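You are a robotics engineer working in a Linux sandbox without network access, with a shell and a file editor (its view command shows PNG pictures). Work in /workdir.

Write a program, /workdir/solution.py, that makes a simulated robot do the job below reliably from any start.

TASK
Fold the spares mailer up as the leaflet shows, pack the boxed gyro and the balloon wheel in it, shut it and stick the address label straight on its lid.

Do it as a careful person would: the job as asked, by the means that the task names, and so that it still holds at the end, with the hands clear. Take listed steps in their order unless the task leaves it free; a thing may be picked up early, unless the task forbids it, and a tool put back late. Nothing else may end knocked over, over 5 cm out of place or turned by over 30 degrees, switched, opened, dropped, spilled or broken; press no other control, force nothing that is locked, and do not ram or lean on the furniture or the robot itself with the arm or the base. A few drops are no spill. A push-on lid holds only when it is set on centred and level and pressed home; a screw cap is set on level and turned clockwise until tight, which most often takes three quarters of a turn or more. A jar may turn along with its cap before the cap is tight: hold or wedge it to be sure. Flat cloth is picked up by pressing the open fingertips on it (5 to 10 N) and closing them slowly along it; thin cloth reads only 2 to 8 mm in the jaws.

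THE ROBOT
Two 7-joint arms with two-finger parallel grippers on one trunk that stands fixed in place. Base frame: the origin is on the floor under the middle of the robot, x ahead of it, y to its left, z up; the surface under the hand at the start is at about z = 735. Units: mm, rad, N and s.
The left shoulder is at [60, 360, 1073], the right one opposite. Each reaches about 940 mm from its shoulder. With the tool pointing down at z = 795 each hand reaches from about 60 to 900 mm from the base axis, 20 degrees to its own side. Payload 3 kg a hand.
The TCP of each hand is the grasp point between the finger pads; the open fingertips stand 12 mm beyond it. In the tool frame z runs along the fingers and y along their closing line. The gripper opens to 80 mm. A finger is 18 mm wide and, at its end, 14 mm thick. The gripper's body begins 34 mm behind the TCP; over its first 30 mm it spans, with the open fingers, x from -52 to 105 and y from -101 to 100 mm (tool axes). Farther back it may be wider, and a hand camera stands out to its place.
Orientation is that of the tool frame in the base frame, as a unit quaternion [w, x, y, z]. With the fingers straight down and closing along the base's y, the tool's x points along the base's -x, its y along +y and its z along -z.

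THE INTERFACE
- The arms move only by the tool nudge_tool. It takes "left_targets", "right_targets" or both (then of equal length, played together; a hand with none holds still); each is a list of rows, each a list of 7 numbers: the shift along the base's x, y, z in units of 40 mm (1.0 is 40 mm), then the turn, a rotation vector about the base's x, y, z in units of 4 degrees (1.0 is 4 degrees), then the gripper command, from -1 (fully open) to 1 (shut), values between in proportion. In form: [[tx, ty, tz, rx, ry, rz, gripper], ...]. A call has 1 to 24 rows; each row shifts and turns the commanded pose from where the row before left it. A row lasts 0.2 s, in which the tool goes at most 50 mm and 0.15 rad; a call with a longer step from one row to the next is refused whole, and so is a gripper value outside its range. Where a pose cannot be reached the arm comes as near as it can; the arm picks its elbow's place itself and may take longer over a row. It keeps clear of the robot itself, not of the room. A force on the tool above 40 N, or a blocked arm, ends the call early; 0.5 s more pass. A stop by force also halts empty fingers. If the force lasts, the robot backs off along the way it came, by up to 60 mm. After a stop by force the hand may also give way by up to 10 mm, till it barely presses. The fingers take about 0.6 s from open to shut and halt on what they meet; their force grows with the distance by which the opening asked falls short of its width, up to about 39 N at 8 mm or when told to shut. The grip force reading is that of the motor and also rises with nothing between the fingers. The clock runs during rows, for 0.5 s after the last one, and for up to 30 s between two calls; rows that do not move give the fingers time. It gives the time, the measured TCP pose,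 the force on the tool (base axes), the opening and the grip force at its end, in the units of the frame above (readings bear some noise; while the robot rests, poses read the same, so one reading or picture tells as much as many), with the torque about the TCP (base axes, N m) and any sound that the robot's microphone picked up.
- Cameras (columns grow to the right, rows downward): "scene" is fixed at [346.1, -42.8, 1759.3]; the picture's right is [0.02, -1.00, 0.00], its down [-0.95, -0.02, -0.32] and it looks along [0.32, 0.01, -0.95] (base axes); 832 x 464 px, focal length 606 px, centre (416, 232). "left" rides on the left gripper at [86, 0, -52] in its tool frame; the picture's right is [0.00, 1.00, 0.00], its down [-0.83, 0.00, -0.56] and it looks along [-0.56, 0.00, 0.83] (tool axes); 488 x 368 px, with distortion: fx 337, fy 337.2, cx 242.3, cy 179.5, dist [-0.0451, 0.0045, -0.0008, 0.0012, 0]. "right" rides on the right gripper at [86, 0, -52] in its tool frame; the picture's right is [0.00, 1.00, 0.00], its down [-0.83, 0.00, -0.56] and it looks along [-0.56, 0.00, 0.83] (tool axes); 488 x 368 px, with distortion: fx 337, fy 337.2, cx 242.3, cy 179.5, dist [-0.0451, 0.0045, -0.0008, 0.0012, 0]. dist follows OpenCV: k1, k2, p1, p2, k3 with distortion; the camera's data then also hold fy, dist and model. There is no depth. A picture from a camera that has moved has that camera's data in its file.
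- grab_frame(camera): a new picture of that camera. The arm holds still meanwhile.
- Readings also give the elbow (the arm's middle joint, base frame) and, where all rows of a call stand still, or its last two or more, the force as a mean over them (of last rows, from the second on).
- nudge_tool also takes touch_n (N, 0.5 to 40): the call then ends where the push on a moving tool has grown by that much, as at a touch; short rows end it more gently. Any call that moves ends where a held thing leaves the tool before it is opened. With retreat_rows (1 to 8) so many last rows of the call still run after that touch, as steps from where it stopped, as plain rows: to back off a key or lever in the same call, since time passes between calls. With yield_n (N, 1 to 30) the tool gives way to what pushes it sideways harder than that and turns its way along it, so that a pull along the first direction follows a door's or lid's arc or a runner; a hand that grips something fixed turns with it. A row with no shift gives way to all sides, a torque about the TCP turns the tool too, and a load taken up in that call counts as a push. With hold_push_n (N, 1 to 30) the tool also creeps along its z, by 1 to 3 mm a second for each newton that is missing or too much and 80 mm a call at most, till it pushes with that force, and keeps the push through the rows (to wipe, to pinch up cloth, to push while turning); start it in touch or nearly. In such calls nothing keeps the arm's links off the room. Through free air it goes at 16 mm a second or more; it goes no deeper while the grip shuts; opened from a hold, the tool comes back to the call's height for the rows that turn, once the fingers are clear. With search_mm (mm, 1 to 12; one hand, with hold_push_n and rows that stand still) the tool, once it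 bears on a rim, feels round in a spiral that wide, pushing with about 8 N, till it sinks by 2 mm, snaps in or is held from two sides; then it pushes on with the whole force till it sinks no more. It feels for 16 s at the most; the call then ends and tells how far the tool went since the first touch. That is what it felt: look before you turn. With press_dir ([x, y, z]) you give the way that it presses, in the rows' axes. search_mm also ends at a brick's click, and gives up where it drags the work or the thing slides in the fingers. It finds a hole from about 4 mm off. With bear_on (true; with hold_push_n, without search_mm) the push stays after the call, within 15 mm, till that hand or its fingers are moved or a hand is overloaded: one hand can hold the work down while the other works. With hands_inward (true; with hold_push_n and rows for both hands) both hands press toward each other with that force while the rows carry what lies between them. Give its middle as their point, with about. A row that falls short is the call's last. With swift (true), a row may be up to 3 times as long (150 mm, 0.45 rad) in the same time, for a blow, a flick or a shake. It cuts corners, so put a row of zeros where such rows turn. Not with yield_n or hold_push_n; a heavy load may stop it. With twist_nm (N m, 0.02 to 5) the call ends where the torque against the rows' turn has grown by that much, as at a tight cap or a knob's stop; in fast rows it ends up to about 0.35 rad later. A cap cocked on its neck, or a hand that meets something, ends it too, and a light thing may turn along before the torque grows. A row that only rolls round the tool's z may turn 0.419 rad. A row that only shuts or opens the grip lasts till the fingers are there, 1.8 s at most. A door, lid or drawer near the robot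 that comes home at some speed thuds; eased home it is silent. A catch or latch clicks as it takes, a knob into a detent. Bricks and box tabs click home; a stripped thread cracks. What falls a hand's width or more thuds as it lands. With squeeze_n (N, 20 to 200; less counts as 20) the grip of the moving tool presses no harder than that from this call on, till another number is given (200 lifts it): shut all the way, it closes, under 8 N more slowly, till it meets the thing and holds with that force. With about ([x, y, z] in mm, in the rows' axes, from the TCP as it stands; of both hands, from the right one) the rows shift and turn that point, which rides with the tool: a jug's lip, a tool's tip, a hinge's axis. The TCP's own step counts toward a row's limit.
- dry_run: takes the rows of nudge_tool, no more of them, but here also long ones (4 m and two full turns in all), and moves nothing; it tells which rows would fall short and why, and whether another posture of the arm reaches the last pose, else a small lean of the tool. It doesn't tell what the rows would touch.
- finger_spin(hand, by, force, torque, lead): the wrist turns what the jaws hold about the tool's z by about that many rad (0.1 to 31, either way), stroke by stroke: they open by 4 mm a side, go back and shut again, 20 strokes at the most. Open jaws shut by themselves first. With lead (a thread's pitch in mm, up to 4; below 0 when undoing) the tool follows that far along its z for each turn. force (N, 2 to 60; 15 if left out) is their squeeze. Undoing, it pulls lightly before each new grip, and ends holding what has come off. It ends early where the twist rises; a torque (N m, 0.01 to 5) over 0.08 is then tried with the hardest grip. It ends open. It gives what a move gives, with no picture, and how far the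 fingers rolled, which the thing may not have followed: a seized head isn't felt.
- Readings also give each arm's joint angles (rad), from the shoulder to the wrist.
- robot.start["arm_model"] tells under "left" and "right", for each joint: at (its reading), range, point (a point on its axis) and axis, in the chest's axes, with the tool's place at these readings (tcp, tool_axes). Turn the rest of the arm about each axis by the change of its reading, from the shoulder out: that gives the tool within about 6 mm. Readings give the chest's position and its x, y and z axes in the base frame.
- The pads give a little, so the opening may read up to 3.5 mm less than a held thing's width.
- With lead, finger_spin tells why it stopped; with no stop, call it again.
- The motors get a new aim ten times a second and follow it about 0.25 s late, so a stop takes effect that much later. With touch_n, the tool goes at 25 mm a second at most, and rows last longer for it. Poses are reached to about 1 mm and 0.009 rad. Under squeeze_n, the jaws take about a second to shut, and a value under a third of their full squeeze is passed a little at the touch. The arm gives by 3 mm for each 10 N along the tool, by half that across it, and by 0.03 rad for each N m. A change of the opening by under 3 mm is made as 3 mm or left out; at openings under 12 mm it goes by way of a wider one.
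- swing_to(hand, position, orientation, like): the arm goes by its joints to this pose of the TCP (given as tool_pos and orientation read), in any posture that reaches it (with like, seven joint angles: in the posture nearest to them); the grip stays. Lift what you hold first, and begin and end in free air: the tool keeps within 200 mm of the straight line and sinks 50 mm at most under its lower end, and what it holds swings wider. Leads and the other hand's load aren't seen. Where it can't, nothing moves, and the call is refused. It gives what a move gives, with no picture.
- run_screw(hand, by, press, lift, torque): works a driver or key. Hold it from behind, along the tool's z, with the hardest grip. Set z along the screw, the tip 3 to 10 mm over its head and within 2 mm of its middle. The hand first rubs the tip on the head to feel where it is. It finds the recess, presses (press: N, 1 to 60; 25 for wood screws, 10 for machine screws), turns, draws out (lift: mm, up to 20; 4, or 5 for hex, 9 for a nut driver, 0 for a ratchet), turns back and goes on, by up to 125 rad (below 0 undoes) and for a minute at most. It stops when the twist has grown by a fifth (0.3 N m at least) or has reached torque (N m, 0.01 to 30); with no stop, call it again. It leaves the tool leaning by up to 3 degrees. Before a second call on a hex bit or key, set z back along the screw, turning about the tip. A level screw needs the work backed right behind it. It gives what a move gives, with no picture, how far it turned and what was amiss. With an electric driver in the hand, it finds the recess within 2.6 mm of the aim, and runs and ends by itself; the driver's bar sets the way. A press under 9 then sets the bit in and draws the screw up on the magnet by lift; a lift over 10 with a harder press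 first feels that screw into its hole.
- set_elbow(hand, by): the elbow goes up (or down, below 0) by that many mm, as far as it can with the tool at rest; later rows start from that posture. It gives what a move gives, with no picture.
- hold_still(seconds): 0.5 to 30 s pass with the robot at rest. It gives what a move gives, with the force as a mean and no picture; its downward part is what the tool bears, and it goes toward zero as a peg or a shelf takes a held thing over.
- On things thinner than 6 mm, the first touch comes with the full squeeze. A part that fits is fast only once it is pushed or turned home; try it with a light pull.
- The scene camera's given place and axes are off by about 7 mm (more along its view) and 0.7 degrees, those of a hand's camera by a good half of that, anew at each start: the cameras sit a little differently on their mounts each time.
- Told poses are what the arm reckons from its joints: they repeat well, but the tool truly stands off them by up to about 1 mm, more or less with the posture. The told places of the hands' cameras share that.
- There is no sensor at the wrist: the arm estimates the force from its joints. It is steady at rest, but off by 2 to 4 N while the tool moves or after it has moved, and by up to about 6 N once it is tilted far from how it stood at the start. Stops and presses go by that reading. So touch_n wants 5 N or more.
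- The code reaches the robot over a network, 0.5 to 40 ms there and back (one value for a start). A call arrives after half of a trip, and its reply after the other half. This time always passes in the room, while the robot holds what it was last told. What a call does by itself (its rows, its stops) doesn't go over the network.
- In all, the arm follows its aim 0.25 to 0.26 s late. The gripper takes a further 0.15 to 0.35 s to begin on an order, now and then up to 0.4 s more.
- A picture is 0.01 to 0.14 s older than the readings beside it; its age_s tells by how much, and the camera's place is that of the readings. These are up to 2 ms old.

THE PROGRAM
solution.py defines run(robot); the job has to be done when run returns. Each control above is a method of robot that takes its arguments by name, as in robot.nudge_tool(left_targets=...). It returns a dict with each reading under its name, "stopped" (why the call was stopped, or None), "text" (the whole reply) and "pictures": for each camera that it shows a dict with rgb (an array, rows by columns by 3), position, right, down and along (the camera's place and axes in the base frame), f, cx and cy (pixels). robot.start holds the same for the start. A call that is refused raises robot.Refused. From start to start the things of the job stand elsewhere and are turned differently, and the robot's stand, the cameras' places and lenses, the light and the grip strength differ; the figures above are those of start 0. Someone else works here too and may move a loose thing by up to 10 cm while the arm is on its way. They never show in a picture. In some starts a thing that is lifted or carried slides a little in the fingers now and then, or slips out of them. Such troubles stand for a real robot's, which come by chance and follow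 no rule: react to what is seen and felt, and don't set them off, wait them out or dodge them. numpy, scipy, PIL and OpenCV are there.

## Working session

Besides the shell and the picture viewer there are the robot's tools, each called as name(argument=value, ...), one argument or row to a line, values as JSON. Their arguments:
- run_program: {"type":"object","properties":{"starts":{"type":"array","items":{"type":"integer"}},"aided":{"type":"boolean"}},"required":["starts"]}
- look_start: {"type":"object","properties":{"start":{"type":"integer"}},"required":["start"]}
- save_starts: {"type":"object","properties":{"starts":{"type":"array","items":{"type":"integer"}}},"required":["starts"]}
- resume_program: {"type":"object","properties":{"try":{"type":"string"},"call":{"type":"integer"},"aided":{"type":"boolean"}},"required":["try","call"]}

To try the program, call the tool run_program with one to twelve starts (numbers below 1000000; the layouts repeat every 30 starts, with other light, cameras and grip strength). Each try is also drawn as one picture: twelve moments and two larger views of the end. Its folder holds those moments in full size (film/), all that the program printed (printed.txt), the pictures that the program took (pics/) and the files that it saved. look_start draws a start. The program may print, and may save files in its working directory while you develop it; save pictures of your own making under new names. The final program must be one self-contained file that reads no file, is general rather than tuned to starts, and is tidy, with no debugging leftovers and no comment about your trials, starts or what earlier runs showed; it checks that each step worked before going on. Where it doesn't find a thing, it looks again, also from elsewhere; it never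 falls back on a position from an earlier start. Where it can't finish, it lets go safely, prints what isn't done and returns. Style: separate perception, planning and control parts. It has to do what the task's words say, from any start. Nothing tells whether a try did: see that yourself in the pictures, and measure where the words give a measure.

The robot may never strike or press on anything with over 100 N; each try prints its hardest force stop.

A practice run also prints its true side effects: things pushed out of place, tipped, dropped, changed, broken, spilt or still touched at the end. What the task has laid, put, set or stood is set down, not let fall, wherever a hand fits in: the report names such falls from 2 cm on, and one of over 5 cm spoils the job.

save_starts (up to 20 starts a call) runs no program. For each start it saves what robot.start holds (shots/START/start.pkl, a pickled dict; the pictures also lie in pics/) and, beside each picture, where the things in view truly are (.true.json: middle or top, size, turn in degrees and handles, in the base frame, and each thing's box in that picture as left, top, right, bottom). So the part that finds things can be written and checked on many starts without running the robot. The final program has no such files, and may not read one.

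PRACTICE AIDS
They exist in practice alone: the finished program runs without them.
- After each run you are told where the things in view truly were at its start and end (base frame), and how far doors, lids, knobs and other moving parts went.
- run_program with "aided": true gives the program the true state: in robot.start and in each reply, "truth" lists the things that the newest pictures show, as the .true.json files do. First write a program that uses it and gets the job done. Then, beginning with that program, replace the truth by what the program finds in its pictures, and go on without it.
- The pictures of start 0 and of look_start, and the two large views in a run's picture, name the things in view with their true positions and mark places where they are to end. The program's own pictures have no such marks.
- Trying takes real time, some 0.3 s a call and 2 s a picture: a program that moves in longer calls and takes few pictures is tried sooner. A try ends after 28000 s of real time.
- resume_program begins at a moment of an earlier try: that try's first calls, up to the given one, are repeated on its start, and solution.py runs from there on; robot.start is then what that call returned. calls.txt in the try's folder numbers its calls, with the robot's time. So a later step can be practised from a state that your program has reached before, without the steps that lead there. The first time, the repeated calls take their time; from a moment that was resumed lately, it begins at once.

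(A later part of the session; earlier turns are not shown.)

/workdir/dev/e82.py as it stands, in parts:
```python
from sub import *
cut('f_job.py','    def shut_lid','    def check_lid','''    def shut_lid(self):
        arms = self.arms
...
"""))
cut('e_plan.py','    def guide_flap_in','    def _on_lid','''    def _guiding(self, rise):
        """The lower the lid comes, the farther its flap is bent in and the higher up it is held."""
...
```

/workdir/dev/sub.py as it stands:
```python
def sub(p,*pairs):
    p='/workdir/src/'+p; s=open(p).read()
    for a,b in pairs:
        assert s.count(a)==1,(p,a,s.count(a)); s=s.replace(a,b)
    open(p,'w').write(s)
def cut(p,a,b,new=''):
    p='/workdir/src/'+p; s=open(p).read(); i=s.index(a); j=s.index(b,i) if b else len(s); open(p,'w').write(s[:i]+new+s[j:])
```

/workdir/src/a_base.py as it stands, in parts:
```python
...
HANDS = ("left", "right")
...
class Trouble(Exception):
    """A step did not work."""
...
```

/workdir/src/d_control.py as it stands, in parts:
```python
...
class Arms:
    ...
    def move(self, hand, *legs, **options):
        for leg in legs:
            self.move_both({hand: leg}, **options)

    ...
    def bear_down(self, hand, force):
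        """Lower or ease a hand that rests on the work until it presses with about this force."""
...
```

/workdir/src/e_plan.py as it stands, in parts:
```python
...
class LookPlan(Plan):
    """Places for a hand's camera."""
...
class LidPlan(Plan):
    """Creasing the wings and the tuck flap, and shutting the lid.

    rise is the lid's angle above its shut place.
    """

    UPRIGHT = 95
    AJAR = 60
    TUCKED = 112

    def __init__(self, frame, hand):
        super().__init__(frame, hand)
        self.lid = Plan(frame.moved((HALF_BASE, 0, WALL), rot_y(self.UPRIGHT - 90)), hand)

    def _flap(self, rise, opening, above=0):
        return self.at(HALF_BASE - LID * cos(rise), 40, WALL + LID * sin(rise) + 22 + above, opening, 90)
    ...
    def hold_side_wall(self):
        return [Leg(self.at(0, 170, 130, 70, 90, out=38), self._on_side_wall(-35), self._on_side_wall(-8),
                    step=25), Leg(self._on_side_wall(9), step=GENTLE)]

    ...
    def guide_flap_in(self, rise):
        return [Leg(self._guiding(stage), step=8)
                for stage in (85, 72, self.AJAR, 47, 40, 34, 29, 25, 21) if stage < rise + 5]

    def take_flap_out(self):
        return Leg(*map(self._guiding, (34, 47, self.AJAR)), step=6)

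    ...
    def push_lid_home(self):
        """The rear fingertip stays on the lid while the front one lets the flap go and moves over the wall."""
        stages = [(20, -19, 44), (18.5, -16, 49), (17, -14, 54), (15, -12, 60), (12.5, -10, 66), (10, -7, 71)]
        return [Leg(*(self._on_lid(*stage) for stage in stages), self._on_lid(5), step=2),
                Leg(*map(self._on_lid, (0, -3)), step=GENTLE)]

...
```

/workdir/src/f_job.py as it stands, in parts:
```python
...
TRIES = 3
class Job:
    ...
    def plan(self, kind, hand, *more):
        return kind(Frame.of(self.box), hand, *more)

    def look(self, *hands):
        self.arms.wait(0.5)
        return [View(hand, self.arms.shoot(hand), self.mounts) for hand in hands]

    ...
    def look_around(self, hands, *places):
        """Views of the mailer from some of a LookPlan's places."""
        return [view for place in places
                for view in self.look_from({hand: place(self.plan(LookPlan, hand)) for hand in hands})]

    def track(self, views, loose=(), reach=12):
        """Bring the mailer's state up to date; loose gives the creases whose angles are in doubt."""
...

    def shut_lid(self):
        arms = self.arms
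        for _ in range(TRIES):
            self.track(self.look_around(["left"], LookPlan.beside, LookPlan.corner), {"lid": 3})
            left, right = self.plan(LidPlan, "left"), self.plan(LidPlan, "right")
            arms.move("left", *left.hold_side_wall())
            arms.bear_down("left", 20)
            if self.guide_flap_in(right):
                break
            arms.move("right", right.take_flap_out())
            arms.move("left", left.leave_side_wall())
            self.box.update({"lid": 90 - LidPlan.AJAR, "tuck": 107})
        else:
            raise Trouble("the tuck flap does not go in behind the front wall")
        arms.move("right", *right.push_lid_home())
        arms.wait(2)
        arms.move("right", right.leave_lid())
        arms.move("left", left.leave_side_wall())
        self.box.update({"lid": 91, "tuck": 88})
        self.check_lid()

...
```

```bash
cd /workdir; cat src/d_control.py; cat dev/lg.sh; dev/lg.sh 080_start38 "== shutting" 70
```

```text
# ------------------------------------------------------------------- control

class Slipped(Trouble):
    """What a hand carried has left its fingers."""


class Blocked(Trouble):
    """A move ended early because the hand met something."""


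class Pose(NamedTuple):
    position: np.ndarray
    axes: np.ndarray
    opening: float


class Leg:
    """Poses to pass in one motion, by at most step mm and turn degrees in a row of 0.2 s."""

    def __init__(self, *poses, step=45.0, turn=8.0):
        self.poses, self.step, self.turn = poses, step, turn

    def rows_between(self, a, b):
        turn = math.degrees(Rotation.from_matrix(b.axes @ a.axes.T).magnitude())
        shift = np.linalg.norm(b.position - a.position)
        return max(1, math.ceil(shift / self.step), math.ceil(turn / self.turn))


OPEN, SHUT = 80.0, 0.0
GENTLE = 1.7
STIFFNESS = 3.0


def between(a, b, count):
    turning = Slerp([0, 1], Rotation.from_matrix([a.axes, b.axes]))
    return [Pose(a.position + (b.position - a.position) * share, turning(share).as_matrix(), b.opening)
            for share in np.arange(1, count + 1) / count]


class Linkage:
    """One arm's joints. Its swivel is how far the elbow is turned outward from straight up."""

    def __init__(self, start, hand):
        self.model, self.side = start["arm_model"][hand], SIDE[hand]
        self.chest = Frame(start["chest position"], np.array(start["chest axes"]).T)

    def forward(self, joints):
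        """The tool's frame, the swivel and the elbow's place at these joint angles."""
        model, link, points = self.model, self.chest, []
        for point, axis, change in zip(np.array(model["point"]), np.array(model["axis"]),
                                       np.subtract(joints, model["at"])):
            points.append(link.point(point))
            link = link.hinged(point, Rotation.from_rotvec(axis * change).as_matrix())
        to_elbow, to_wrist = points[3] - points[1], points[5] - points[1]
        to_wrist /= np.linalg.norm(to_wrist)
        left = np.cross((0, 0, 1), to_wrist)
        swivel = math.atan2(self.side * to_elbow @ left, to_elbow @ np.cross(to_wrist, left))
        return link.moved(model["tcp"], np.array(model["tool_axes"]).T), math.degrees(swivel), points[3]

    def posture(self, pose, swivel):
        """The joint angles that reach a pose with this swivel."""
        def errors(joints):
            tool, reached, _ = self.forward(joints)
            return [*(tool.origin - pose.position) / 300, math.radians(reached - swivel),
                    *Rotation.from_matrix(tool.axes @ pose.axes.T).as_rotvec()]

        low, high = np.array(self.model["range"]).T
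        low[[1, 5]] = 0
        seeds = [(-swivel / 80, 0.7, swivel / 50, 2.1, -swivel / 50, 0.8, roll) for roll in (1.0, -0.5, -2.0)]
        return min((least_squares(errors, seed, bounds=(low, high), max_nfev=40) for seed in seeds),
                   key=lambda result: result.cost).x


class Arms:
    """Moves the hands through poses and keeps track of where each one is told to be."""

    ROWS_IN_A_CALL = 24
    JOLTS = 2

    def __init__(self, robot):
        self.robot, self.reading, self.clicks = robot, robot.start, 0
        self.aim = {hand: self.reached(hand) for hand in HANDS}
        self.linkages = {hand: Linkage(robot.start, hand) for hand in HANDS}

    def reached(self, hand):
        w, x, y, z = self.reading[f"{hand}_orientation"]
        return Pose(np.array(self.reading[f"{hand}_tool_pos"], float),
                    Rotation.from_quat([x, y, z, w]).as_matrix(), self.width(hand))

    def width(self, hand):
        return float(self.reading[f"{hand}_gripper_width"])

    def force(self, hand):
        return float(np.linalg.norm(self.reading[f"{hand}_wrist_force"]))

    def swivel(self, hand):
        return self.linkages[hand].forward(self.reading[f"{hand}_joint angles"])[1]

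    def wait(self, seconds):
        self._call(self.robot.hold_still, seconds=seconds)

    def shoot(self, camera):
        return self.robot.grab_frame(camera=camera)["pictures"][camera]

    def move(self, hand, *legs, **options):
        for leg in legs:
            self.move_both({hand: leg}, **options)

    def move_both(self, legs, carrying=False, **options):
        """Run one leg for each hand named; they pass their poses at the same moments.

        Card meets a finger with a jolt now and then, which stops the arm. The leg then goes on gently.
        """
        paths, count, jolts_left = self._paths(legs), self.ROWS_IN_A_CALL, self.JOLTS
        while any(paths.values()):
            why = self._play({hand: path[:count] for hand, path in paths.items()}, options)
            if not why:
                paths = {hand: path[count:] for hand, path in paths.items()}
                continue
            if "left the tool" in why:
                if carrying:
                    raise Slipped("it slipped out of the fingers")
            elif "touch_n" in options and "blocked" not in why:
                return
            elif "force" in why and jolts_left:
                jolts_left -= 1
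            else:
                raise Blocked(why.split(";")[0])
            row = re.search(r"row (\d+)", why)
            done = int(row.group(1)) - 1 if row else count
            paths = {hand: path[min(done, len(path) - 1):] for hand, path in paths.items()}
            eased = self._paths({hand: Leg(*path[:2], step=GENTLE) for hand, path in paths.items()})
            paths = {hand: eased[hand] + path[2:] for hand, path in paths.items()}

    def grip(self, hand, opening, **options):
        self.move(hand, Leg(self.aim[hand]._replace(opening=opening)), **options)

    def pinch(self, hand, layers, slack=1.5):
        """Shut the jaws, and tell whether they hold so many layers of card.

        They are slow against springy card and may halt early on it, so they get time and new runs.
        """
        def gap():
            return self.width(hand) - layers * CARD

        for again in (False, True, True):
            if again:
                self.grip(hand, self.width(hand) + 6)
            self.grip(hand, SHUT)
            for _ in range(4):
                if gap() < 1.5:
                    return gap() > -2.3
                self.wait(1)
        return gap() < slack

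    def lift(self, hand, height):
        pose = self.aim[hand]
        self.move(hand, Leg(pose._replace(position=np.maximum(pose.position, (-np.inf, -np.inf, height))), step=20))

    def turn_elbow(self, hand, swivel):
        """With the tool at rest, raise or lower an elbow that is already turned outward."""
        linkage = self.linkages[hand]
        _, now, elbow = linkage.forward(self.reading[f"{hand}_joint angles"])
        _, _, wanted = linkage.forward(linkage.posture(self.aim[hand], swivel))
        if now > 5 and abs(swivel - now) > 6:
            self._call(self.robot.set_elbow, hand=hand, by=float(wanted[2] - elbow[2]))
            self._settle(hand)

    def bear_down(self, hand, force):
        """Lower or ease a hand that rests on the work until it presses with about this force."""
        for _ in range(5):
            missing = force - self.reading[f"{hand}_wrist_force"][2]
            if abs(missing) < 3:
                return
            pose, sink = self.aim[hand], np.clip(missing / STIFFNESS, -6, 4)
            self.move(hand, Leg(pose._replace(position=pose.position - (0, 0, sink)), step=GENTLE))

    def swing(self, hand, pose, swivel):
        """Go to a pose in free air by the joints."""
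        posture = self.linkages[hand].posture(pose, swivel).tolist()
        x, y, z, w = Rotation.from_matrix(pose.axes).as_quat().tolist()
        self._call(self.robot.swing_to, hand=hand, position=pose.position.tolist(),
                   orientation=[w, x, y, z], like=posture)
        self._settle(hand)

    def _settle(self, hand):
        self._take_over(hand)
        if self.reading["stopped"]:
            raise Trouble(f"the {hand} arm {self.reading['stopped'].split(';')[0]}")

    def _call(self, control, **arguments):
        try:
            self.reading = control(**arguments)
        except self.robot.Refused as refusal:
            raise Trouble(f"a move was refused: {refusal}") from refusal
        self.clicks += sum(line.count("click") for line in self.reading["text"].splitlines()
                           if line.startswith("heard"))

    def _take_over(self, hand):
        self.aim[hand] = self.reached(hand)._replace(opening=self.aim[hand].opening)

    def _rows(self, hand, poses):
        rows = []
        for a, b in zip([self.aim[hand]] + poses, poses):
            turn = np.degrees(Rotation.from_matrix(b.axes @ a.axes.T).as_rotvec())
            rows.append([*((b.position - a.position) / 40).tolist(), *(turn / 4).tolist(),
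                         float(np.clip(1 - b.opening / 40, -1, 1))])
        return rows

    def _paths(self, legs):
        """The pose of each row, for each hand."""
        paths = {hand: [self.aim[hand]] for hand in legs}
        for poses in zip(*(leg.poses for leg in legs.values())):
            targets = dict(zip(legs, poses))
            count = max(legs[hand].rows_between(paths[hand][-1], targets[hand]) for hand in legs)
            for hand, path in paths.items():
                path += between(path[-1], targets[hand], count)
        return {hand: path[1:] for hand, path in paths.items()}

    def _play(self, paths, options):
        """Make one call; returns why it was stopped, or None."""
        rows = {f"{hand}_targets": self._rows(hand, poses) for hand, poses in paths.items()}
        self._call(self.robot.nudge_tool, **rows, **options)
        self.aim.update({hand: poses[-1] for hand, poses in paths.items()})
        why = self.reading["stopped"]
        if why:
            resting = {hand: self.aim[hand] for hand in HANDS if hand not in paths}
            for hand in HANDS:
                self._take_over(hand)
            self._resume_holding(resting)
        else:
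            self._check_arrival(paths)
        return why

    def _resume_holding(self, resting):
        """A stop relaxes both arms, so a hand that was holding the work down has to press again."""
        for hand, pose in resting.items():
            if np.linalg.norm(pose.position - self.aim[hand].position) > 1.5:
                self.move(hand, Leg(pose, step=GENTLE))

    def _check_arrival(self, hands):
        for hand in hands:
            if np.linalg.norm(self.reached(hand).position - self.aim[hand].position) > 28:
                self._take_over(hand)
                raise Trouble(f"the {hand} hand fell short of its pose")
#!/bin/bash
# lg.sh RUN from-pattern [n lines]
grep -A${3:-60} -m1 "$2" /workdir/runs/$1/log.txt | grep -v "^[0-9]* t[0-9]* [a-z_]*:[0-9]* w [-0-9,]* y[-0-9]* t[0-9]*   |" | sed 's/gyro\[[^]]*\]//; s/wheel\[[^]]*\]//; s/  */ /g; s/lock_side_wall/lsw/; s/the commanded po.*//' | cut -c1-${4:-170}
== shutting the lid after call 298
299 t510 shut_lid:3 l 542,-40,748 y2 t0 | l[-2,0,1] w80 s-1 r[0,1,1] w37 
302 t513 shut_lid:3 l 542,-39,748 y2 t0 | l[-3,0,-1] w80 s-0 r[0,1,0] w37 
 FIT mailer [301, 304] err [-0.5 1. -0.7] sup 0.92 n129 x=541.5(0.2) y=-38.0(0.2) yaw=1.3(0.1) lid=-3.8(3.0)
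305 t518 shut_lid:5 l 542,-39,748 y2 t0 | l[-1,0,-1] w70 s4 r[0,1,1] w37 
306 t520 shut_lid:5 l 542,-39,748 y2 t0 lid=-4 | l[-2,1,14] w70 s4 r[0,1,0] w37 
307 t521 shut_lid:6 l 542,-39,748 y2 t0 | l[-4,1,17] w70 s4 r[1,1,1] w37 
308 t522 shut_lid:6 l 542,-40,748 y2 t0 | l[-4,1,20] w70 s4 r[0,0,1] w37 
 SHOVE
309 t523 shut_lid:7 r 542,-40,748 y2 t0 lid=8 T=103 | l[-4,1,20] w70 r[0,3,0] w34 s56 
310 t524 shut_lid:7 r 542,-40,748 y2 t0 lid=21 T=100 | l[-3,1,20] w70 r[-1,1,2] w34 s54 
311 t526 shut_lid:7 r 542,-40,748 y2 t0 lid=32 T=98 | l[-4,1,19] w70 r[-1,0,1] w38 s51 
312 t527 shut_lid:7 r 542,-40,748 y2 t0 lid=45 | l[-4,2,19] w70 r[-3,0,3] w38 s49 
313 t528 shut_lid:7 r 542,-40,748 y2 t0 lid=52 T=100 | l[-3,2,18] w70 r[-4,2,4] w38 s48 
314 t529 shut_lid:7 r 543,-40,748 y2 t0 lid=58 | l[-3,1,18] w70 r[-2,3,2] w40 s48 
315 t530 shut_lid:7 r 543,-40,748 y2 t0 lid=62 | l[-3,1,18] w70 r[-2,1,4] w40 s48 
316 t530 shut_lid:7 r 543,-40,748 y2 t0 | l[-2,1,18] w70 r[-1,1,13] w40 s48 
317 t531 shut_lid:7 r 543,-40,748 y2 t0 F=88 | l[-2,1,18] w70 r[2,-1,22] w41 s47 
318 t533 shut_lid:9 r 546,-41,748 y2 t0 lid=60 | l[0,0,2] w70 r[-3,2,0] w41 s48 STOP stopped in row 4 (right hand): the held thing left the tool; 
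319 t535 shut_lid:9 l 547,-41,748 y3 t0 | l[0,3,21] w70 s4 r[-4,1,0] w40 
320 t538 shut_lid:9 r 547,-41,748 y3 t0 lid=36 | l[0,3,21] w70 r[-2,0,0] w37 s51 
321 t540 shut_lid:10 l 561,-40,748 y4 t0 lid=41 T=79 | l[0,-2,-1] w70 s3 r[-1,0,-1] w37 
322 t541 shut_lid:3 l 563,-40,748 y4 t0 T=77 | l[-2,-1,-1] w80 s-1 r[-2,0,0] w37 
325 t544 shut_lid:3 l 564,-40,748 y4 t0 | l[-1,0,0] w80 s-1 r[-2,0,0] w37 
 FIT mailer [324, 327] err [-22.3 -0.1 -0.9] sup 0.29 n126 x=541.7(8.0) y=-40.1(0.6) yaw=4.1(0.5) lid=30.0(3.0)
328 t562 shut_lid:5 l 566,-39,748 y5 t0 F=90 T=73 | l[0,-2,-1] w70 s3 r[-1,1,-1] w37 
329 t565 shut_lid:5 l 566,-39,748 y4 t0 | l[-6,0,16] w70 s3 r[-1,1,-1] w37 
330 t566 shut_lid:6 l 566,-39,748 y4 t0 | l[-7,1,20] w70 s4 r[0,1,-1] w37 
331 t567 shut_lid:7 r 575,-43,749 y9 t0 lid=39 T=90 | l[-2,-1,16] w70 r[-3,0,0] w37 s52 
332 t568 shut_lid:7 r 575,-43,748 y9 t0 lid=50 | l[-2,-1,15] w70 r[-2,1,0] w37 s49 
333 t569 shut_lid:7 r 576,-43,748 y9 t0 lid=56 | l[-2,-1,15] w70 r[-2,1,0] w40 s48 
334 t571 shut_lid:7 r 576,-43,748 y9 t0 lid=62 | l[-1,-1,14] w70 r[-2,0,0] w39 s49 
335 t571 shut_lid:7 r 576,-43,748 y9 t0 lid=66 | l[-1,-1,15] w70 r[-2,1,1] w40 s48 
336 t572 shut_lid:7 r 576,-43,748 y9 t0 lid=69 T=88 | l[-1,-1,14] w70 r[-3,1,1] w40 s48 
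337 t573 shut_lid:7 r 576,-43,748 y9 t0 lid=72 T=84 | l[-1,-1,15] w70 r[0,2,0] w40 s48 
338 t577 shut_lid:14 r 576,-43,748 y9 t0 lid=84 T=60 | l[-1,-1,13] w70 r[1,1,2] w76 s54 
339 t579 shut_lid:14 r 576,-43,748 y9 t0 lid=87 T=44 | l[0,-1,14] w70 r[-4,-3,15] w76 s53 
340 t581 shut_lid:15 w 576,-43,748 y9 t0 T=40 | l[0,-1,14] w70 r[-3,-2,15] w76 
341 t584 shut_lid:16 r 576,-43,748 y9 t0 lid=64 T=51 | l[-1,-1,13] w70 r[0,1,-1] w76 s54 
342 t586 shut_lid:17 l 576,-43,748 y9 t0 | l[0,-1,-2] w70 s2 r[0,1,-1] w76 
343 t588 shut_lid:19 lr 575,-48,748 y9 t0 | l[0,-1,0] w80 s-2 r[-1,1,-2] w80 s49 
347 t591 shut_lid:19 lr 575,-48,748 y9 t0 lid=52 | l[-1,1,0] w80 s-2 r[0,0,-1] w80 s57 
 FIT mailer [345, 346, 349, 350] err [-0.1 -1.9 0.4] sup 0.64 n299 x=574.9(0.1) y=-49.9(0.2) yaw=9.4(0.1)
351 t594 give_up:4 l 575,-48,748 y9 t0 | l[-1,0,-1] w80 s-2 r[0,0,-1] w80 
352 t595 give_up:5 l 575,-48,748 y9 t0 | l[0,0,0] w80 s-1 r[0,0,-2] w80 
353 t596 give_up:4 r 575,-48,748 y9 t0 | l[0,0,0] w80 r[-1,1,-2] w80 s57 
354 t597 give_up:5 r 575,-48,748 y9 t0 | l[0,0,0] w80 r[1,2,-3] w80 s57 
END {'B': 90.0, 'F': 89.8, 'lid': 52.4, 'LBe': 90.3, 'RBe': 89.6, 'RFe': 89.4, 'Ri': 88.9, 'Ro': 90.2, 'Rt': 90.4, 'LFe': 90.4, 'Li': 89.7, 'Lo': 90.5, 'Lt': 89.6, 'T': 5
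```

```bash
cd /workdir; for r in 31 44; do dev/lg.sh 080_start$r "== shutting" 34 150; echo; done; for r in 32 58; do dev/lg.sh 080_start$r "== shutting" 26 150 | tail -16; done
```

```text
== shutting the lid after call 322
323 t561 shut_lid:3 l 537,-48,748 y3 t0 | l[-1,0,-1] w80 s-0 r[0,2,0] w36 
326 t564 shut_lid:3 l 537,-48,748 y3 t0 | l[0,1,1] w80 s-0 r[0,2,1] w36 
 FIT mailer [325, 328] err [-0.2 3.1 -0.9] sup 0.92 n133 x=537.8(0.2) y=-44.9(0.2) yaw=2.1(0.1) lid=-3.6(2.9)
329 t569 shut_lid:5 l 538,-48,748 y2 t0 | l[1,1,0] w70 s3 r[-1,2,1] w36 
330 t572 shut_lid:5 l 538,-48,748 y2 t0 | l[-6,4,14] w69 s4 r[0,1,0] w36 
331 t572 shut_lid:6 l 538,-48,748 y2 t0 | l[-5,3,17] w69 s4 r[0,1,0] w36 
332 t573 shut_lid:6 l 538,-48,748 y2 t0 | l[-5,3,18] w69 s4 r[-1,1,1] w36 
 SHOVE
333 t574 shut_lid:7 r 538,-48,748 y2 t0 lid=7 T=104 | l[-6,4,19] w69 r[-1,2,1] w37 s59 
334 t575 shut_lid:7 r 538,-48,748 y2 t0 lid=20 T=101 | l[-6,4,19] w69 r[0,2,4] w37 s58 
335 t576 shut_lid:7 r 538,-48,748 y2 t0 lid=32 T=99 | l[-4,3,18] w69 r[0,2,2] w37 s55 
336 t578 shut_lid:7 r 538,-48,748 y2 t0 lid=45 | l[-3,4,18] w69 r[-1,4,4] w37 s52 
337 t579 shut_lid:7 r 538,-48,748 y2 t0 lid=52 | l[-3,3,18] w69 r[-2,2,2] w40 s52 
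338 t580 shut_lid:7 r 538,-48,748 y2 t0 lid=58 T=101 | l[-3,3,18] w69 r[-2,1,4] w40 s52 
339 t581 shut_lid:7 r 538,-48,748 y2 t0 lid=62 | l[-4,4,18] w69 r[-1,4,5] w40 s51 
340 t582 shut_lid:7 r 538,-48,748 y2 t0 | l[-5,5,19] w69 r[0,2,14] w40 s51 
341 t583 shut_lid:7 r 538,-48,748 y2 t0 F=88 T=98 | l[-4,5,18] w69 r[5,0,22] w42 s51 
342 t585 shut_lid:9 r 541,-49,748 y4 t0 lid=60 T=103 | l[-2,2,9] w70 r[0,2,0] w40 s52 STOP stopped in row 4 (right hand): the held thing left the tool
343 t586 shut_lid:9 l 543,-49,748 y3 t0 T=100 | l[-4,2,20] w70 s4 r[1,1,0] w40 
344 t590 shut_lid:9 r 544,-49,748 y3 t0 lid=37 T=98 | l[-1,1,21] w70 r[-3,3,0] w38 s54 
345 t592 shut_lid:10 l 558,-49,748 y4 t0 lid=42 T=78 | l[0,0,-1] w70 s2 r[0,2,0] w38 
346 t593 shut_lid:3 l 560,-49,748 y4 t0 T=76 | l[0,0,0] w80 s-1 r[0,2,-1] w38 
349 t596 shut_lid:3 l 560,-49,748 y4 t0 | l[0,0,0] w80 s-1 r[0,2,-1] w38 
 FIT mailer [348, 351] err [-22.1 1.6 -0.3] sup 0.28 n129 x=537.9(8.0) y=-47.4(0.6) yaw=3.7(0.5) lid=30.0(3.0)
352 t615 shut_lid:5 l 561,-49,748 y4 t0 T=73 | l[0,0,0] w70 s3 r[0,2,-1] w38 
353 t618 shut_lid:5 l 562,-49,748 y4 t0 | l[-3,2,16] w70 s3 r[0,2,-1] w38 
354 t619 shut_lid:6 l 562,-49,748 y4 t0 | l[-4,2,19] w70 s3 r[0,2,-1] w38 
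355 t620 shut_lid:7 r 566,-50,749 y6 t0 lid=38 T=100 | l[-2,2,16] w69 r[-2,-1,-1] w38 s56 
356 t621 shut_lid:7 r 567,-51,748 y6 t0 lid=49 | l[-2,2,15] w69 r[-2,2,1] w38 s53 
357 t622 shut_lid:7 r 567,-51,748 y6 t0 lid=55 | l[-2,2,15] w69 r[0,2,1] w38 s52 

== shutting the lid after call 299
300 t529 shut_lid:3 l 536,-46,748 y1 t0 | l[-1,0,-2] w80 s-0 r[2,-1,2] w38 
303 t532 shut_lid:3 l 536,-46,748 y1 t0 | l[0,-1,-2] w80 s-0 r[2,-1,1] w38 
 FIT mailer [302, 305] err [0.5 0.7 0.1] sup 0.94 n124 x=536.5(0.2) y=-45.3(0.2) yaw=1.1(0.1) lid=-3.9(3.0)
306 t536 shut_lid:5 l 536,-46,748 y1 t0 | l[0,0,2] w70 s4 r[2,-1,2] w38 
307 t539 shut_lid:5 l 536,-46,748 y1 t0 | l[-5,4,21] w69 s4 r[2,0,0] w38 
 SHOVE
308 t540 shut_lid:7 r 536,-46,748 y1 t0 lid=8 T=104 | l[-5,3,20] w69 r[1,-1,2] w35 s58 
309 t542 shut_lid:7 r 536,-46,748 y1 t0 lid=21 T=101 | l[-5,3,20] w69 r[1,-2,1] w35 s56 
310 t543 shut_lid:7 r 536,-46,748 y1 t0 lid=32 | l[-5,4,20] w69 r[-1,0,4] w35 s54 
311 t544 shut_lid:7 r 536,-46,748 y1 t0 lid=44 | l[-4,4,20] w69 r[-1,0,4] w39 s51 
312 t545 shut_lid:7 r 536,-46,748 y1 t0 lid=52 | l[-4,3,20] w69 r[-3,0,3] w39 s50 
313 t546 shut_lid:7 r 536,-46,748 y1 t0 lid=58 | l[-3,3,19] w69 r[-4,-2,2] w39 s50 
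314 t547 shut_lid:7 r 536,-46,748 y1 t0 lid=61 | l[-3,4,19] w69 r[-2,-2,2] w42 s50 
315 t548 shut_lid:7 r 537,-46,748 y1 t0 | l[-3,4,19] w69 r[-1,-4,13] w41 s50 
316 t549 shut_lid:7 r 537,-46,748 y1 t0 F=89 | l[-3,4,20] w69 r[4,-5,21] w42 s50 
317 t551 shut_lid:9 r 540,-47,748 y2 t0 lid=55 Rt=89 T=106 | l[0,0,2] w70 r[-3,-2,0] w38 s50 STOP stopped in row 6 (right hand): the held thing left t
318 t553 shut_lid:9 l 541,-47,748 y2 t0 T=104 | l[-1,2,24] w70 s4 r[-3,-2,1] w39 
319 t556 shut_lid:9 r 541,-47,748 y2 t0 B=89 lid=37 T=102 | l[-1,2,23] w70 r[-2,-3,1] w36 s53 
320 t558 shut_lid:10 l 556,-46,748 y3 t0 Lt=89 lid=42 T=80 | l[-1,1,-1] w70 s3 r[0,-2,0] w36 
321 t559 shut_lid:3 l 557,-46,748 y3 t0 T=77 | l[1,-1,-2] w80 s-1 r[0,-2,0] w36 
324 t562 shut_lid:3 l 558,-46,748 y3 t0 | l[0,1,-2] w80 s-1 r[0,-2,0] w36 
 FIT mailer [323, 326] err [-21.5 0.1 -0.3] sup 0.25 n122 x=536.5(8.0) y=-45.9(0.5) yaw=2.7(0.6) lid=30.0(3.0)
327 t580 shut_lid:5 l 559,-46,748 y3 t0 T=75 | l[-2,-1,1] w70 s3 r[0,-2,1] w36 
328 t583 shut_lid:5 l 559,-46,748 y3 t0 | l[-7,4,20] w69 s3 r[1,-2,0] w36 
329 t584 shut_lid:7 r 563,-48,749 y5 t0 lid=36 T=102 | l[-4,3,18] w69 r[-2,-4,1] w36 s54 
330 t585 shut_lid:7 r 564,-48,749 y5 t0 lid=49 T=100 | l[-4,2,16] w69 r[0,-3,2] w39 s51 
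331 t586 shut_lid:7 r 564,-48,748 y6 t0 lid=55 | l[-4,3,18] w69 r[-2,-2,2] w39 s50 
332 t587 shut_lid:7 r 566,-48,748 y6 t0 lid=60 | l[-5,4,18] w69 r[-3,2,0] w40 s51 
333 t588 shut_lid:7 r 566,-49,748 y6 t0 lid=64 | l[-3,2,16] w69 r[-1,-2,4] w40 s50 
334 t589 shut_lid:7 r 566,-49,748 y6 t0 | l[-2,2,15] w70 r[1,-4,14] w41 s50 

313 t539 shut_lid:7 r 522,-14,748 y3 t0 lid=20 T=101 | l[1,2,18] w70 r[-3,1,6] w35 s57 
314 t540 shut_lid:7 r 522,-14,748 y3 t0 lid=32 | l[0,4,18] w70 r[-2,-1,5] w35 s55 
315 t541 shut_lid:7 r 523,-14,748 y3 t0 lid=44 | l[0,4,18] w70 r[-2,1,5] w38 s52 
316 t542 shut_lid:7 r 523,-14,748 y3 t0 lid=52 | l[0,4,18] w70 r[-4,2,5] w38 s51 
317 t543 shut_lid:7 r 523,-14,748 y3 t0 lid=58 | l[1,4,18] w70 r[-4,1,5] w38 s51 
318 t544 shut_lid:7 r 523,-14,748 y3 t0 lid=62 | l[1,4,18] w70 r[-3,1,5] w41 s51 
319 t546 shut_lid:7 r 523,-15,748 y3 t0 F=90 lid=66 T=104 | l[3,2,3] w70 r[-2,0,2] w39 s51 STOP stopped in row 1 (right hand): the held thing left the
320 t548 shut_lid:7 l 523,-15,748 y3 t0 | l[-2,5,24] w70 s2 r[-1,1,2] w39 
321 t549 shut_lid:7 r 523,-15,748 y3 t0 | l[-1,5,24] w70 r[-3,2,4] w40 s51 
322 t549 shut_lid:7 r 523,-15,748 y3 t0 lid=69 | l[-1,4,24] w70 r[0,2,4] w40 s51 
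323 t554 shut_lid:14 r 523,-15,748 y3 t0 lid=84 T=95 | l[-1,5,24] w70 r[1,1,3] w77 s57 
324 t556 shut_lid:14 r 523,-15,748 y3 t0 lid=91 T=88 | l[0,4,23] w70 r[-2,-1,5] w77 s57 
325 t558 shut_lid:15 w 523,-15,748 y3 t0 | l[0,5,23] w70 r[-2,-1,5] w77 
326 t560 shut_lid:16 r 523,-15,748 y3 t0 | l[0,5,23] w70 r[0,1,1] w76 s57 
327 t562 shut_lid:17 l 523,-15,748 y3 t0 | l[3,1,2] w70 s1 r[0,1,1] w76 
328 t564 shut_lid:19 lr 523,-15,748 y3 t0 | l[0,-1,-1] w80 s0 r[-2,3,2] w80 s54 
 SHOVE
310 t541 shut_lid:7 r 535,5,748 y2 t0 lid=8 T=103 | l[-5,6,18] w70 r[0,1,0] w35 s59 
311 t542 shut_lid:7 r 535,5,748 y2 t0 lid=21 T=100 | l[-5,6,17] w70 r[-1,0,2] w35 s57 
312 t543 shut_lid:7 r 535,5,748 y2 t0 lid=32 | l[-5,6,18] w70 r[1,-1,3] w35 s55 
313 t544 shut_lid:7 r 535,5,748 y2 t0 lid=44 | l[-4,4,17] w70 r[1,0,2] w39 s52 
314 t545 shut_lid:7 r 535,5,748 y2 t0 lid=52 | l[-4,4,17] w70 r[-2,0,2] w39 s51 
315 t546 shut_lid:7 r 535,5,748 y2 t0 lid=58 T=102 | l[-5,6,18] w70 r[-1,-1,2] w39 s50 
316 t548 shut_lid:7 r 535,5,748 y2 t0 F=90 lid=62 T=104 | l[-4,6,17] w70 r[0,0,-1] w41 s51 
317 t549 shut_lid:7 r 535,5,748 y2 t0 lid=64 | l[-4,6,17] w70 r[3,-2,3] w41 s51 
318 t550 shut_lid:7 r 535,5,748 y2 t0 lid=69 T=102 | l[-4,6,17] w70 r[4,0,2] w39 s51 
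319 t554 shut_lid:14 r 535,5,748 y2 t0 lid=83 T=96 | l[-3,6,16] w70 r[2,-1,0] w76 s57 
320 t556 shut_lid:14 r 535,5,748 y2 t0 lid=91 T=89 | l[-3,6,16] w70 r[1,0,-1] w76 s57 
322 t561 shut_lid:16 r 535,4,748 y2 t0 | l[-3,6,15] w70 r[1,0,-1] w76 s57 
323 t562 shut_lid:17 l 535,4,748 y2 t0 | l[-1,2,-1] w70 s1 r[0,-1,-2] w76 
324 t565 shut_lid:19 lr 535,4,748 y2 t0 | l[-1,2,1] w80 s-0 r[0,-1,-2] w80 s53 
328 t568 shut_lid:19 lr 535,4,748 y2 t0 | l[1,3,1] w80 s-0 r[2,-3,-1] w80 s60 
```

```bash
cd /workdir; cat src/b_percep.py; cat build.py
```

```text
# ---------------------------------------------------------------- perception

class View:
    """One picture with its camera.

    The camera's mount corrects its told place: a shift and a turn in its own axes, then a shift
    and a tilt of its arm in the base's x and y.
    """

    def __init__(self, name, shot, mounts):
        self.name, self.mounts = name, mounts
        self.eye = np.array(shot["position"], float)
        told = np.column_stack([shot["right"], shot["down"], shot["along"]])
        self.axes = Rotation.from_matrix(told).as_matrix()
        self.focal = np.array([shot["f"], shot.get("fy", shot["f"])], float)
        self.centre = np.array([shot["cx"], shot["cy"]], float)
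        self.dist = np.zeros(5) if shot.get("dist") is None else np.array(shot["dist"], float)
        rgb = np.asarray(shot["rgb"], np.float32)
        self.height, self.width = rgb.shape[:2]
        self.grey = rgb @ np.float32([0.3, 0.59, 0.11])
        red, green, blue = np.log(cv2.GaussianBlur(rgb, (0, 0), 0.7) + 6).transpose(2, 0, 1)
        warm, bright = red - blue - self.colour_cast(red - blue) - 0.25, 0.6 * (green - math.log(120))
        self.tints = {"card": warm, "dark": -warm, "blue": -warm - 0.7, "yellow": warm + bright,
                      "white": 0.8 * (blue - math.log(110))}

    @staticmethod
    def colour_cast(warmth):
        """How warm this camera shows grey things: the board is the coolest large surface in any picture."""
        cast = np.percentile(warmth[warmth > -0.4], 15)
        for _ in range(3):
            cast = np.median(warmth[np.abs(warmth - cast) < 0.2])
        return cast

    def frame(self):
        mount = self.mounts[self.name]
        turn = rot_x(mount[3]) @ rot_y(mount[4]) @ rot_z(mount[5])
        arm = Frame(self.eye + [mount[6], mount[7], 0], rot_x(mount[8]) @ rot_y(mount[9]) @ self.axes)
        return arm.moved(mount[:3], turn)

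    def pixels(self, local):
        """Pixels of points given in the camera's own frame."""
        depth = np.maximum(local[..., 2], 1e-3)
        x, y = local[..., 0] / depth, local[..., 1] / depth
        k1, k2, p1, p2, k3 = self.dist
        r2 = np.minimum(x * x + y * y, 2.5)
        gain = 1 + r2 * (k1 + r2 * (k2 + r2 * k3))
        bent = np.stack([x * gain + 2 * p1 * x * y + p2 * (r2 + 2 * x * x),
                         y * gain + p1 * (r2 + 2 * y * y) + 2 * p2 * x * y], -1)
        return np.clip(self.centre + self.focal * bent, -1e4, 1e4)

    def project(self, points):
        return self.pixels(self.frame().local(points))

    def shows(self, pixels, margin=5):
        """Which pixels lie in the picture and, for a hand's camera, above its own fingers."""
        bottom = self.height - margin if self.name == "scene" else 0.72 * self.height
        x, y = pixels[..., 0], pixels[..., 1]
        return (x > margin) & (x < self.width - margin) & (y > margin) & (y < bottom)

    @staticmethod
    def sample(image, pixels):
        grid = np.asarray(pixels, np.float32)
        return cv2.remap(image, grid[..., 0], grid[..., 1], cv2.INTER_LINEAR,
                         borderMode=cv2.BORDER_REPLICATE)


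class Outline:
    """The points of a shape's edges that stand against the background in one view."""

    def __init__(self, shape, state, view):
        self.view = view
        frames, camera = shape.frames(state), view.frame()
        self.names = np.concatenate([[name] * len(slab.points) for name, slab in shape.slabs.items()])
        self.local = np.vstack([slab.points for slab in shape.slabs.values()])
        points = camera.local(self.points(frames))
        tangents = np.vstack([slab.tangents @ frames[name].axes.T
                              for name, slab in shape.slabs.items()]) @ camera.axes
        rays = points / np.linalg.norm(points, axis=1)[:, None]
        across = np.cross(rays, tangents)
        size = np.linalg.norm(across, axis=1)
        across /= np.maximum(size, 1e-9)[:, None] * view.focal[0]

        def covered(offset):
            probes = (rays + offset * across) @ camera.axes.T
            return np.any([slab.crossed(frames[name].local(camera.origin), probes @ frames[name].axes)
                           for name, slab in shape.slabs.items()], 0)

        one, other = covered(0.05), covered(-0.05)
        across[one] *= -1
        pixels = view.pixels(points)
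        keep = (one != other) & ~covered(2.5) & ~covered(5) & covered(-2.5)
        keep &= (size > 0.3) & (points[:, 2] > 40) & view.shows(pixels)
        along = (view.pixels(points + 0.1 * tangents) - pixels)[keep]
        normals = along[:, ::-1] * [1, -1] / np.linalg.norm(along, axis=1)[:, None]
        outward = (view.pixels(rays + across) - pixels)[keep]
        self.normals = normals * np.sign((normals * outward).sum(1))[:, None]
        self.names, self.local, self.pixels = self.names[keep], self.local[keep], pixels[keep]
        self.scale = view.focal[0] / points[keep, 2]

    def points(self, frames):
        points = np.zeros_like(self.local)
        for name, frame in frames.items():
            own = self.names == name
            points[own] = frame.point(self.local[own])
        return points

    def measure(self, colour, reach):
        """How many pixels outward the true edge lies from each point; nan where none is seen."""
        if not len(self.pixels):
            return np.zeros(0)
        limit = np.clip(reach * self.scale, 2.5, 45)[:, None]
        steps = np.arange(-math.ceil(limit.max()) - 5, math.ceil(limit.max()) + 5.1, 0.5)
        line = self.pixels[:, None] + self.normals[:, None] * steps[:, None]
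        beside = self.normals[:, None, ::-1] * [1, -1]
        tint, grey = (np.mean([self.view.sample(image, line + k * beside) for k in (-1, 0, 1)], 0)
                      for image in (self.view.tints[colour], self.view.grey))
        drop = np.mean([np.roll(tint, k, 1) - np.roll(tint, -k, 1) for k in (2, 4, 6)], 0)
        peak = (drop >= np.roll(drop, 1, 1)) & (drop >= np.roll(drop, -1, 1))
        valid = peak & (drop > 0.22) & (np.abs(steps) <= limit) & self.view.shows(line)
        best = np.argmax(valid * np.minimum(drop, 0.45) * np.exp(-(steps / limit) ** 2), 1)
        near = np.abs(steps - steps[best][:, None]) <= 2
        slope = np.roll(grey, 1, 1) - np.roll(grey, -1, 1)
        slope *= np.sign((slope * near).sum(1))[:, None]
        sharp = (slope * near).max(1) > 5
        weight = np.where(sharp[:, None], slope, drop) * near
        weight = np.maximum(weight - 0.4 * weight.max(1)[:, None], 0)
        offset = (weight * steps).sum(1) / np.maximum(weight.sum(1), 1e-9)
        return np.where(valid.any(1), offset, np.nan)


class Fit:
    """A shape's state that lays its outline best onto the edges in some views.

    spread names what may change and by about how much; reach is how far off the edges may be;
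    cameras names those whose mounts are calibrated along with it.
    """

    EDGE_PIXELS = 1.0
    MOUNT_SPREAD = np.array([5.0, 5.0, 6.0, 0.5, 0.5, 0.5, 0.4, 0.4, 0.15, 0.15])

    def __init__(self, shape, guess, spread, views, reach=12.0, cameras=()):
        self.shape, self.state, self.views = shape, dict(guess), views
        self.free, self.cameras = list(spread), cameras
        sigma = np.concatenate([list(spread.values())] + [self.MOUNT_SPREAD] * len(cameras))
        first = self._values()
        for span in [max(2.5, reach * 0.7 ** k) for k in range(int(3 * math.log(reach)) + 2)]:
            outlines = [Outline(shape, self.state, view) for view in views]
            offsets = np.concatenate([o.measure(shape.colour, span) for o in outlines])
            scale = np.concatenate([np.maximum(0.7, 0.3 * span * o.scale) for o in outlines])
            seen = np.isfinite(offsets)
            slopes, values = self._slopes(outlines)[seen], self._values()
            step = np.zeros(len(values))
            for _ in range(6):
                weight = 1 / (1 + ((offsets[seen] - slopes @ step) / scale[seen]) ** 2) ** 2
                weighted = slopes.T * weight / (scale[seen] / 0.7 * self.EDGE_PIXELS) ** 2
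                information = weighted @ slopes + np.diag(sigma ** -2.0)
                step = np.linalg.solve(information, weighted @ offsets[seen] + (first - values) / sigma ** 2)
            self._assign(values + step)
        self.error = dict(zip(self.free, np.sqrt(np.diag(np.linalg.inv(information)))))
        self.outlines = [Outline(shape, self.state, view) for view in views]
        self.offsets = np.concatenate([o.measure(shape.colour, 2.5) for o in self.outlines])
        self.names = np.concatenate([o.names for o in self.outlines])
        self.matched = np.abs(np.nan_to_num(self.offsets, nan=9.0)) < 1.5

    def support(self, *panels):
        """The share of the outline (of these panels) that the pictures bear out."""
        own = np.isin(self.names, panels) if panels else np.ones(len(self.names), bool)
        return self.matched[own].sum() / max(own.sum(), 8)

    def _values(self):
        mounts = [self.views[0].mounts[name] for name in self.cameras]
        return np.concatenate([[self.state.get(key, 0.0) for key in self.free]] + mounts)

    def _assign(self, values):
        self.state.update(zip(self.free, values))
        for name, mount in zip(self.cameras, values[len(self.free):].reshape(-1, len(self.MOUNT_SPREAD))):
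            self.views[0].mounts[name] = mount.copy()

    def _slopes(self, outlines):
        values, columns = self._values(), []
        for change in 0.01 * np.eye(len(values)):
            self._assign(values + change)
            frames = self.shape.frames(self.state)
            columns.append(np.concatenate([((o.view.project(o.points(frames)) - o.pixels) * o.normals).sum(1)
                                           for o in outlines]) / 0.01)
        self._assign(values)
        return np.array(columns).T


def edge_contrast(state, panel, views):
    """How clearly the pictures show the edges of one of the mailer's panels where this state puts them."""
    frames, slab = MAILER.frames(state), MAILER.slabs[panel]
    points, tangents = frames[panel].point(slab.points), slab.tangents @ frames[panel].axes.T
    contrasts = []
    for view in views:
        eye, pixels = view.frame().origin, view.project(points)
        seen = view.shows(pixels, 8)
        for name, other in MAILER.slabs.items():
            start, rays = frames[name].local(eye), (points - eye) @ frames[name].axes
            seen &= ~other.crossed(start, rays, 0.97)
        along = view.project(points + tangents) - pixels
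        normals = along[:, ::-1] * [1, -1] / np.maximum(np.linalg.norm(along, axis=1), 1e-6)[:, None]
        line = pixels[:, None] + normals[:, None] * np.arange(-2.0, 2.1)[:, None]
        contrasts += list(np.ptp(np.log(view.sample(view.grey, line) + 10), axis=1)[seen])
    return np.minimum(contrasts, 0.3).sum() / (len(contrasts) + 8)


def flap_angle(state, flap, views):
    return max(range(-32, 121, 4), key=lambda angle: edge_contrast({**state, flap: angle}, flap, views))


def stands_upright(state, wall, views):
    fit = Fit(MAILER, state, {"x": 2, "y": 2, "yaw": 1, wall: 20}, views, 20)
    return fit.state[wall] > 80 and fit.support(wall) > 0.3


def lid_gap(state, views):
    """The largest share of the shut lid's place in which a view shows the dark inside of the box."""
    grid = np.stack(np.broadcast_arrays(np.arange(-48, 49, 4)[:, None], np.arange(-80, 81, 4), WALL), -1)
    shares = []
    for view in views:
        pixels = view.project(Frame.of(state).point(grid))
        grey = view.sample(cv2.GaussianBlur(view.grey, (0, 0), 2), pixels)[view.shows(pixels)]
        if len(grey) > 100:
            shares.append(np.mean(grey < 0.35 * np.percentile(grey, 80)))
    return max(shares, default=1.0)


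def search(shape, views, area, z=0.0):
    """The state in which a flat-lying shape best matches its colour's patches, and how well (0 to 1).

    area gives the least and the greatest x and y to try; z is how far above the board it lies.
    """
    corners = np.vstack([slab.corners for slab in shape.slabs.values()])
    radius = np.linalg.norm(corners, axis=1).max()
    cell = 2.0 if radius < 100 else 4.0
    half = math.ceil(radius / cell) + 8
    xs, ys = (np.arange(low - half * cell, high + half * cell, cell) for low, high in area)
    top = CARD_Z + z + max(slab.high for slab in shape.slabs.values())
    grid = np.stack(np.broadcast_arrays(xs[:, None], ys[None], top), -1)
    evidence, count = 0, 0
    for view in views:
        pixels = view.project(grid)
        shown = view.shows(pixels)
        evidence = evidence + shown * np.clip(view.sample(view.tints[shape.colour], pixels) / 0.2, -1, 1)
        count = count + shown
    evidence = np.float32(evidence / np.maximum(count, 1))
    best, state = -1.0, None
    for yaw in shape.turns:
        mask = np.zeros((2 * half + 1,) * 2, np.float32)
        for slab in shape.slabs.values():
            cells = (slab.corners @ rot_z(yaw)[:2, :2].T / cell + half)[:, ::-1]
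            cv2.fillConvexPoly(mask, np.round(8 * cells).astype(np.int32), 1.0, shift=3)
        template = mask - cv2.GaussianBlur(mask, (0, 0), 4)
        scores = cv2.matchTemplate(evidence, template, cv2.TM_CCORR) / np.abs(template).sum()
        _, score, _, (column, row) = cv2.minMaxLoc(scores)
        if score > best:
            best, state = score, {"x": xs[row + half], "y": ys[column + half], "z": z, "yaw": float(yaw)}
    return state, best


def find(shape, views, area, z=0.0):
    """The state of a thing that lies somewhere in the area, or None if the views don't show it."""
    state, score = search(shape, views, area, z)
    if score < (0.45 if shape in (GYRO, WHEEL) else 0.25):
        return None
    fit = Fit(shape, state, {"x": 20, "y": 20, "yaw": 5 if len(shape.turns) > 1 else 0.1}, views, 8)
    return fit.state if fit.support() > 0.45 else None


def around(state, radius):
    return [(state[axis] - radius, state[axis] + radius) for axis in "xy"]


def nearby(state):
    """States shifted and turned a little from this one."""
    return [{**state, **Frame.of(state).moved((u, v, 0), rot_z(yaw)).state()}
            for u in (-25, 0, 25) for v in (-25, 0, 25) for yaw in (-8, 0, 8)]


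def apart(one, other):
    return math.hypot(one["x"] - other["x"], one["y"] - other["y"])
# usage: build.py final | dev [stop step] | resume RUNDIR step [stop step]
import sys,glob,pickle,base64
a=sys.argv[1:]; s=''.join(open(f).read() for f in sorted(glob.glob('/workdir/src/*.py')))
if a[0]!='final':
    s+=open('/workdir/dev/hooks.py').read(); stop=None; res='None'
    if a[0]=='resume':
        d=glob.glob('/workdir/runs/'+a[1]+'/**/dev.pkl',recursive=True)[0]; S=pickle.load(open(d,'rb'))['states']; k=[n for n in S if a[2] in n][0]
        res='pickle.loads(base64.b64decode(%r))'%base64.b64encode(S[k]); print('resume',k,'call',pickle.loads(S[k])['n']); stop=a[3] if len(a)>3 else None
    elif len(a)>1: stop=a[1]
    s+='_STOP=%r\n_RESUME=%s\n'%(stop,res)
compile(s,'solution.py','exec'); open('/workdir/solution.py','w').write(s)
```

```bash
cd /workdir/dev; cat > ed_lid3.py <<'EOF'
from sub import *
cut('f_job.py','    def shut_lid(self):','        arms.move("right", *right.push_lid_home())','''    def shut_lid(self):
        arms = self.arms
        self.track(self.look_around(["left"], LookPlan.beside, LookPlan.corner), {"lid": 3})
        left = self.plan(LidPlan, "left")
        arms.move("left", *left.hold_side_wall())
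        for _ in range(TRIES):
            arms.bear_down("left", 20)
            right = self.plan(LidPlan, "right")
            if self.guide_flap_in(right):
                break
            arms.move("right", right.take_flap_out())
            self.box.update({"lid": 90 - LidPlan.AJAR, "tuck": 107})
            self.track(self.look(*HANDS), {"lid": 5, "tuck": 5}, 20)
        else:
            raise Trouble("the tuck flap does not go in behind the front wall")
''')
sub('e_plan.py',('AJAR = 60','AJAR = 40'),('(85, 72, self.AJAR, 47, 40, 34, 29, 25, 21)','(85, 72, 60, 47, self.AJAR, 34, 29, 25, 21)'),('(34, 47, self.AJAR)','(29, 34, self.AJAR)'))
EOF
cat sub.py; python3 ed_lid3.py; cd ..; sed -n '/def shut_lid/,/def check_lid/p' src/f_job.py; python3 build.py resume 080_start38 "shutting" "peeling the label"
```

```text
def sub(p,*pairs):
    p='/workdir/src/'+p; s=open(p).read()
    for a,b in pairs:
        assert s.count(a)==1,(p,a,s.count(a)); s=s.replace(a,b)
    open(p,'w').write(s)
def cut(p,a,b,new=''):
    p='/workdir/src/'+p; s=open(p).read(); i=s.index(a); j=s.index(b,i) if b else len(s); open(p,'w').write(s[:i]+new+s[j:])
    def shut_lid(self):
        arms = self.arms
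        self.track(self.look_around(["left"], LookPlan.beside, LookPlan.corner), {"lid": 3})
        left = self.plan(LidPlan, "left")
        arms.move("left", *left.hold_side_wall())
        for _ in range(TRIES):
            arms.bear_down("left", 20)
            right = self.plan(LidPlan, "right")
            if self.guide_flap_in(right):
                break
            arms.move("right", right.take_flap_out())
            self.box.update({"lid": 90 - LidPlan.AJAR, "tuck": 107})
            self.track(self.look(*HANDS), {"lid": 5, "tuck": 5}, 20)
        else:
            raise Trouble("the tuck flap does not go in behind the front wall")
        arms.move("right", *right.push_lid_home())
        arms.wait(2)
        arms.move("right", right.leave_lid())
        arms.move("left", left.leave_side_wall())
        self.box.update({"lid": 91, "tuck": 88})
        self.check_lid()

    def guide_flap_in(self, plan):
        """Lower the lid by its flap; tells whether that went in, and did not land on the front wall."""
        with suppress(Blocked):
            for leg in plan.guide_flap_in(90 - self.box["lid"]):
                self.arms.move("right", leg)
                if self.arms.force("right") > 16:
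                    return False
            return True
        return False

    def check_lid(self):
resume shutting the lid call 298
```

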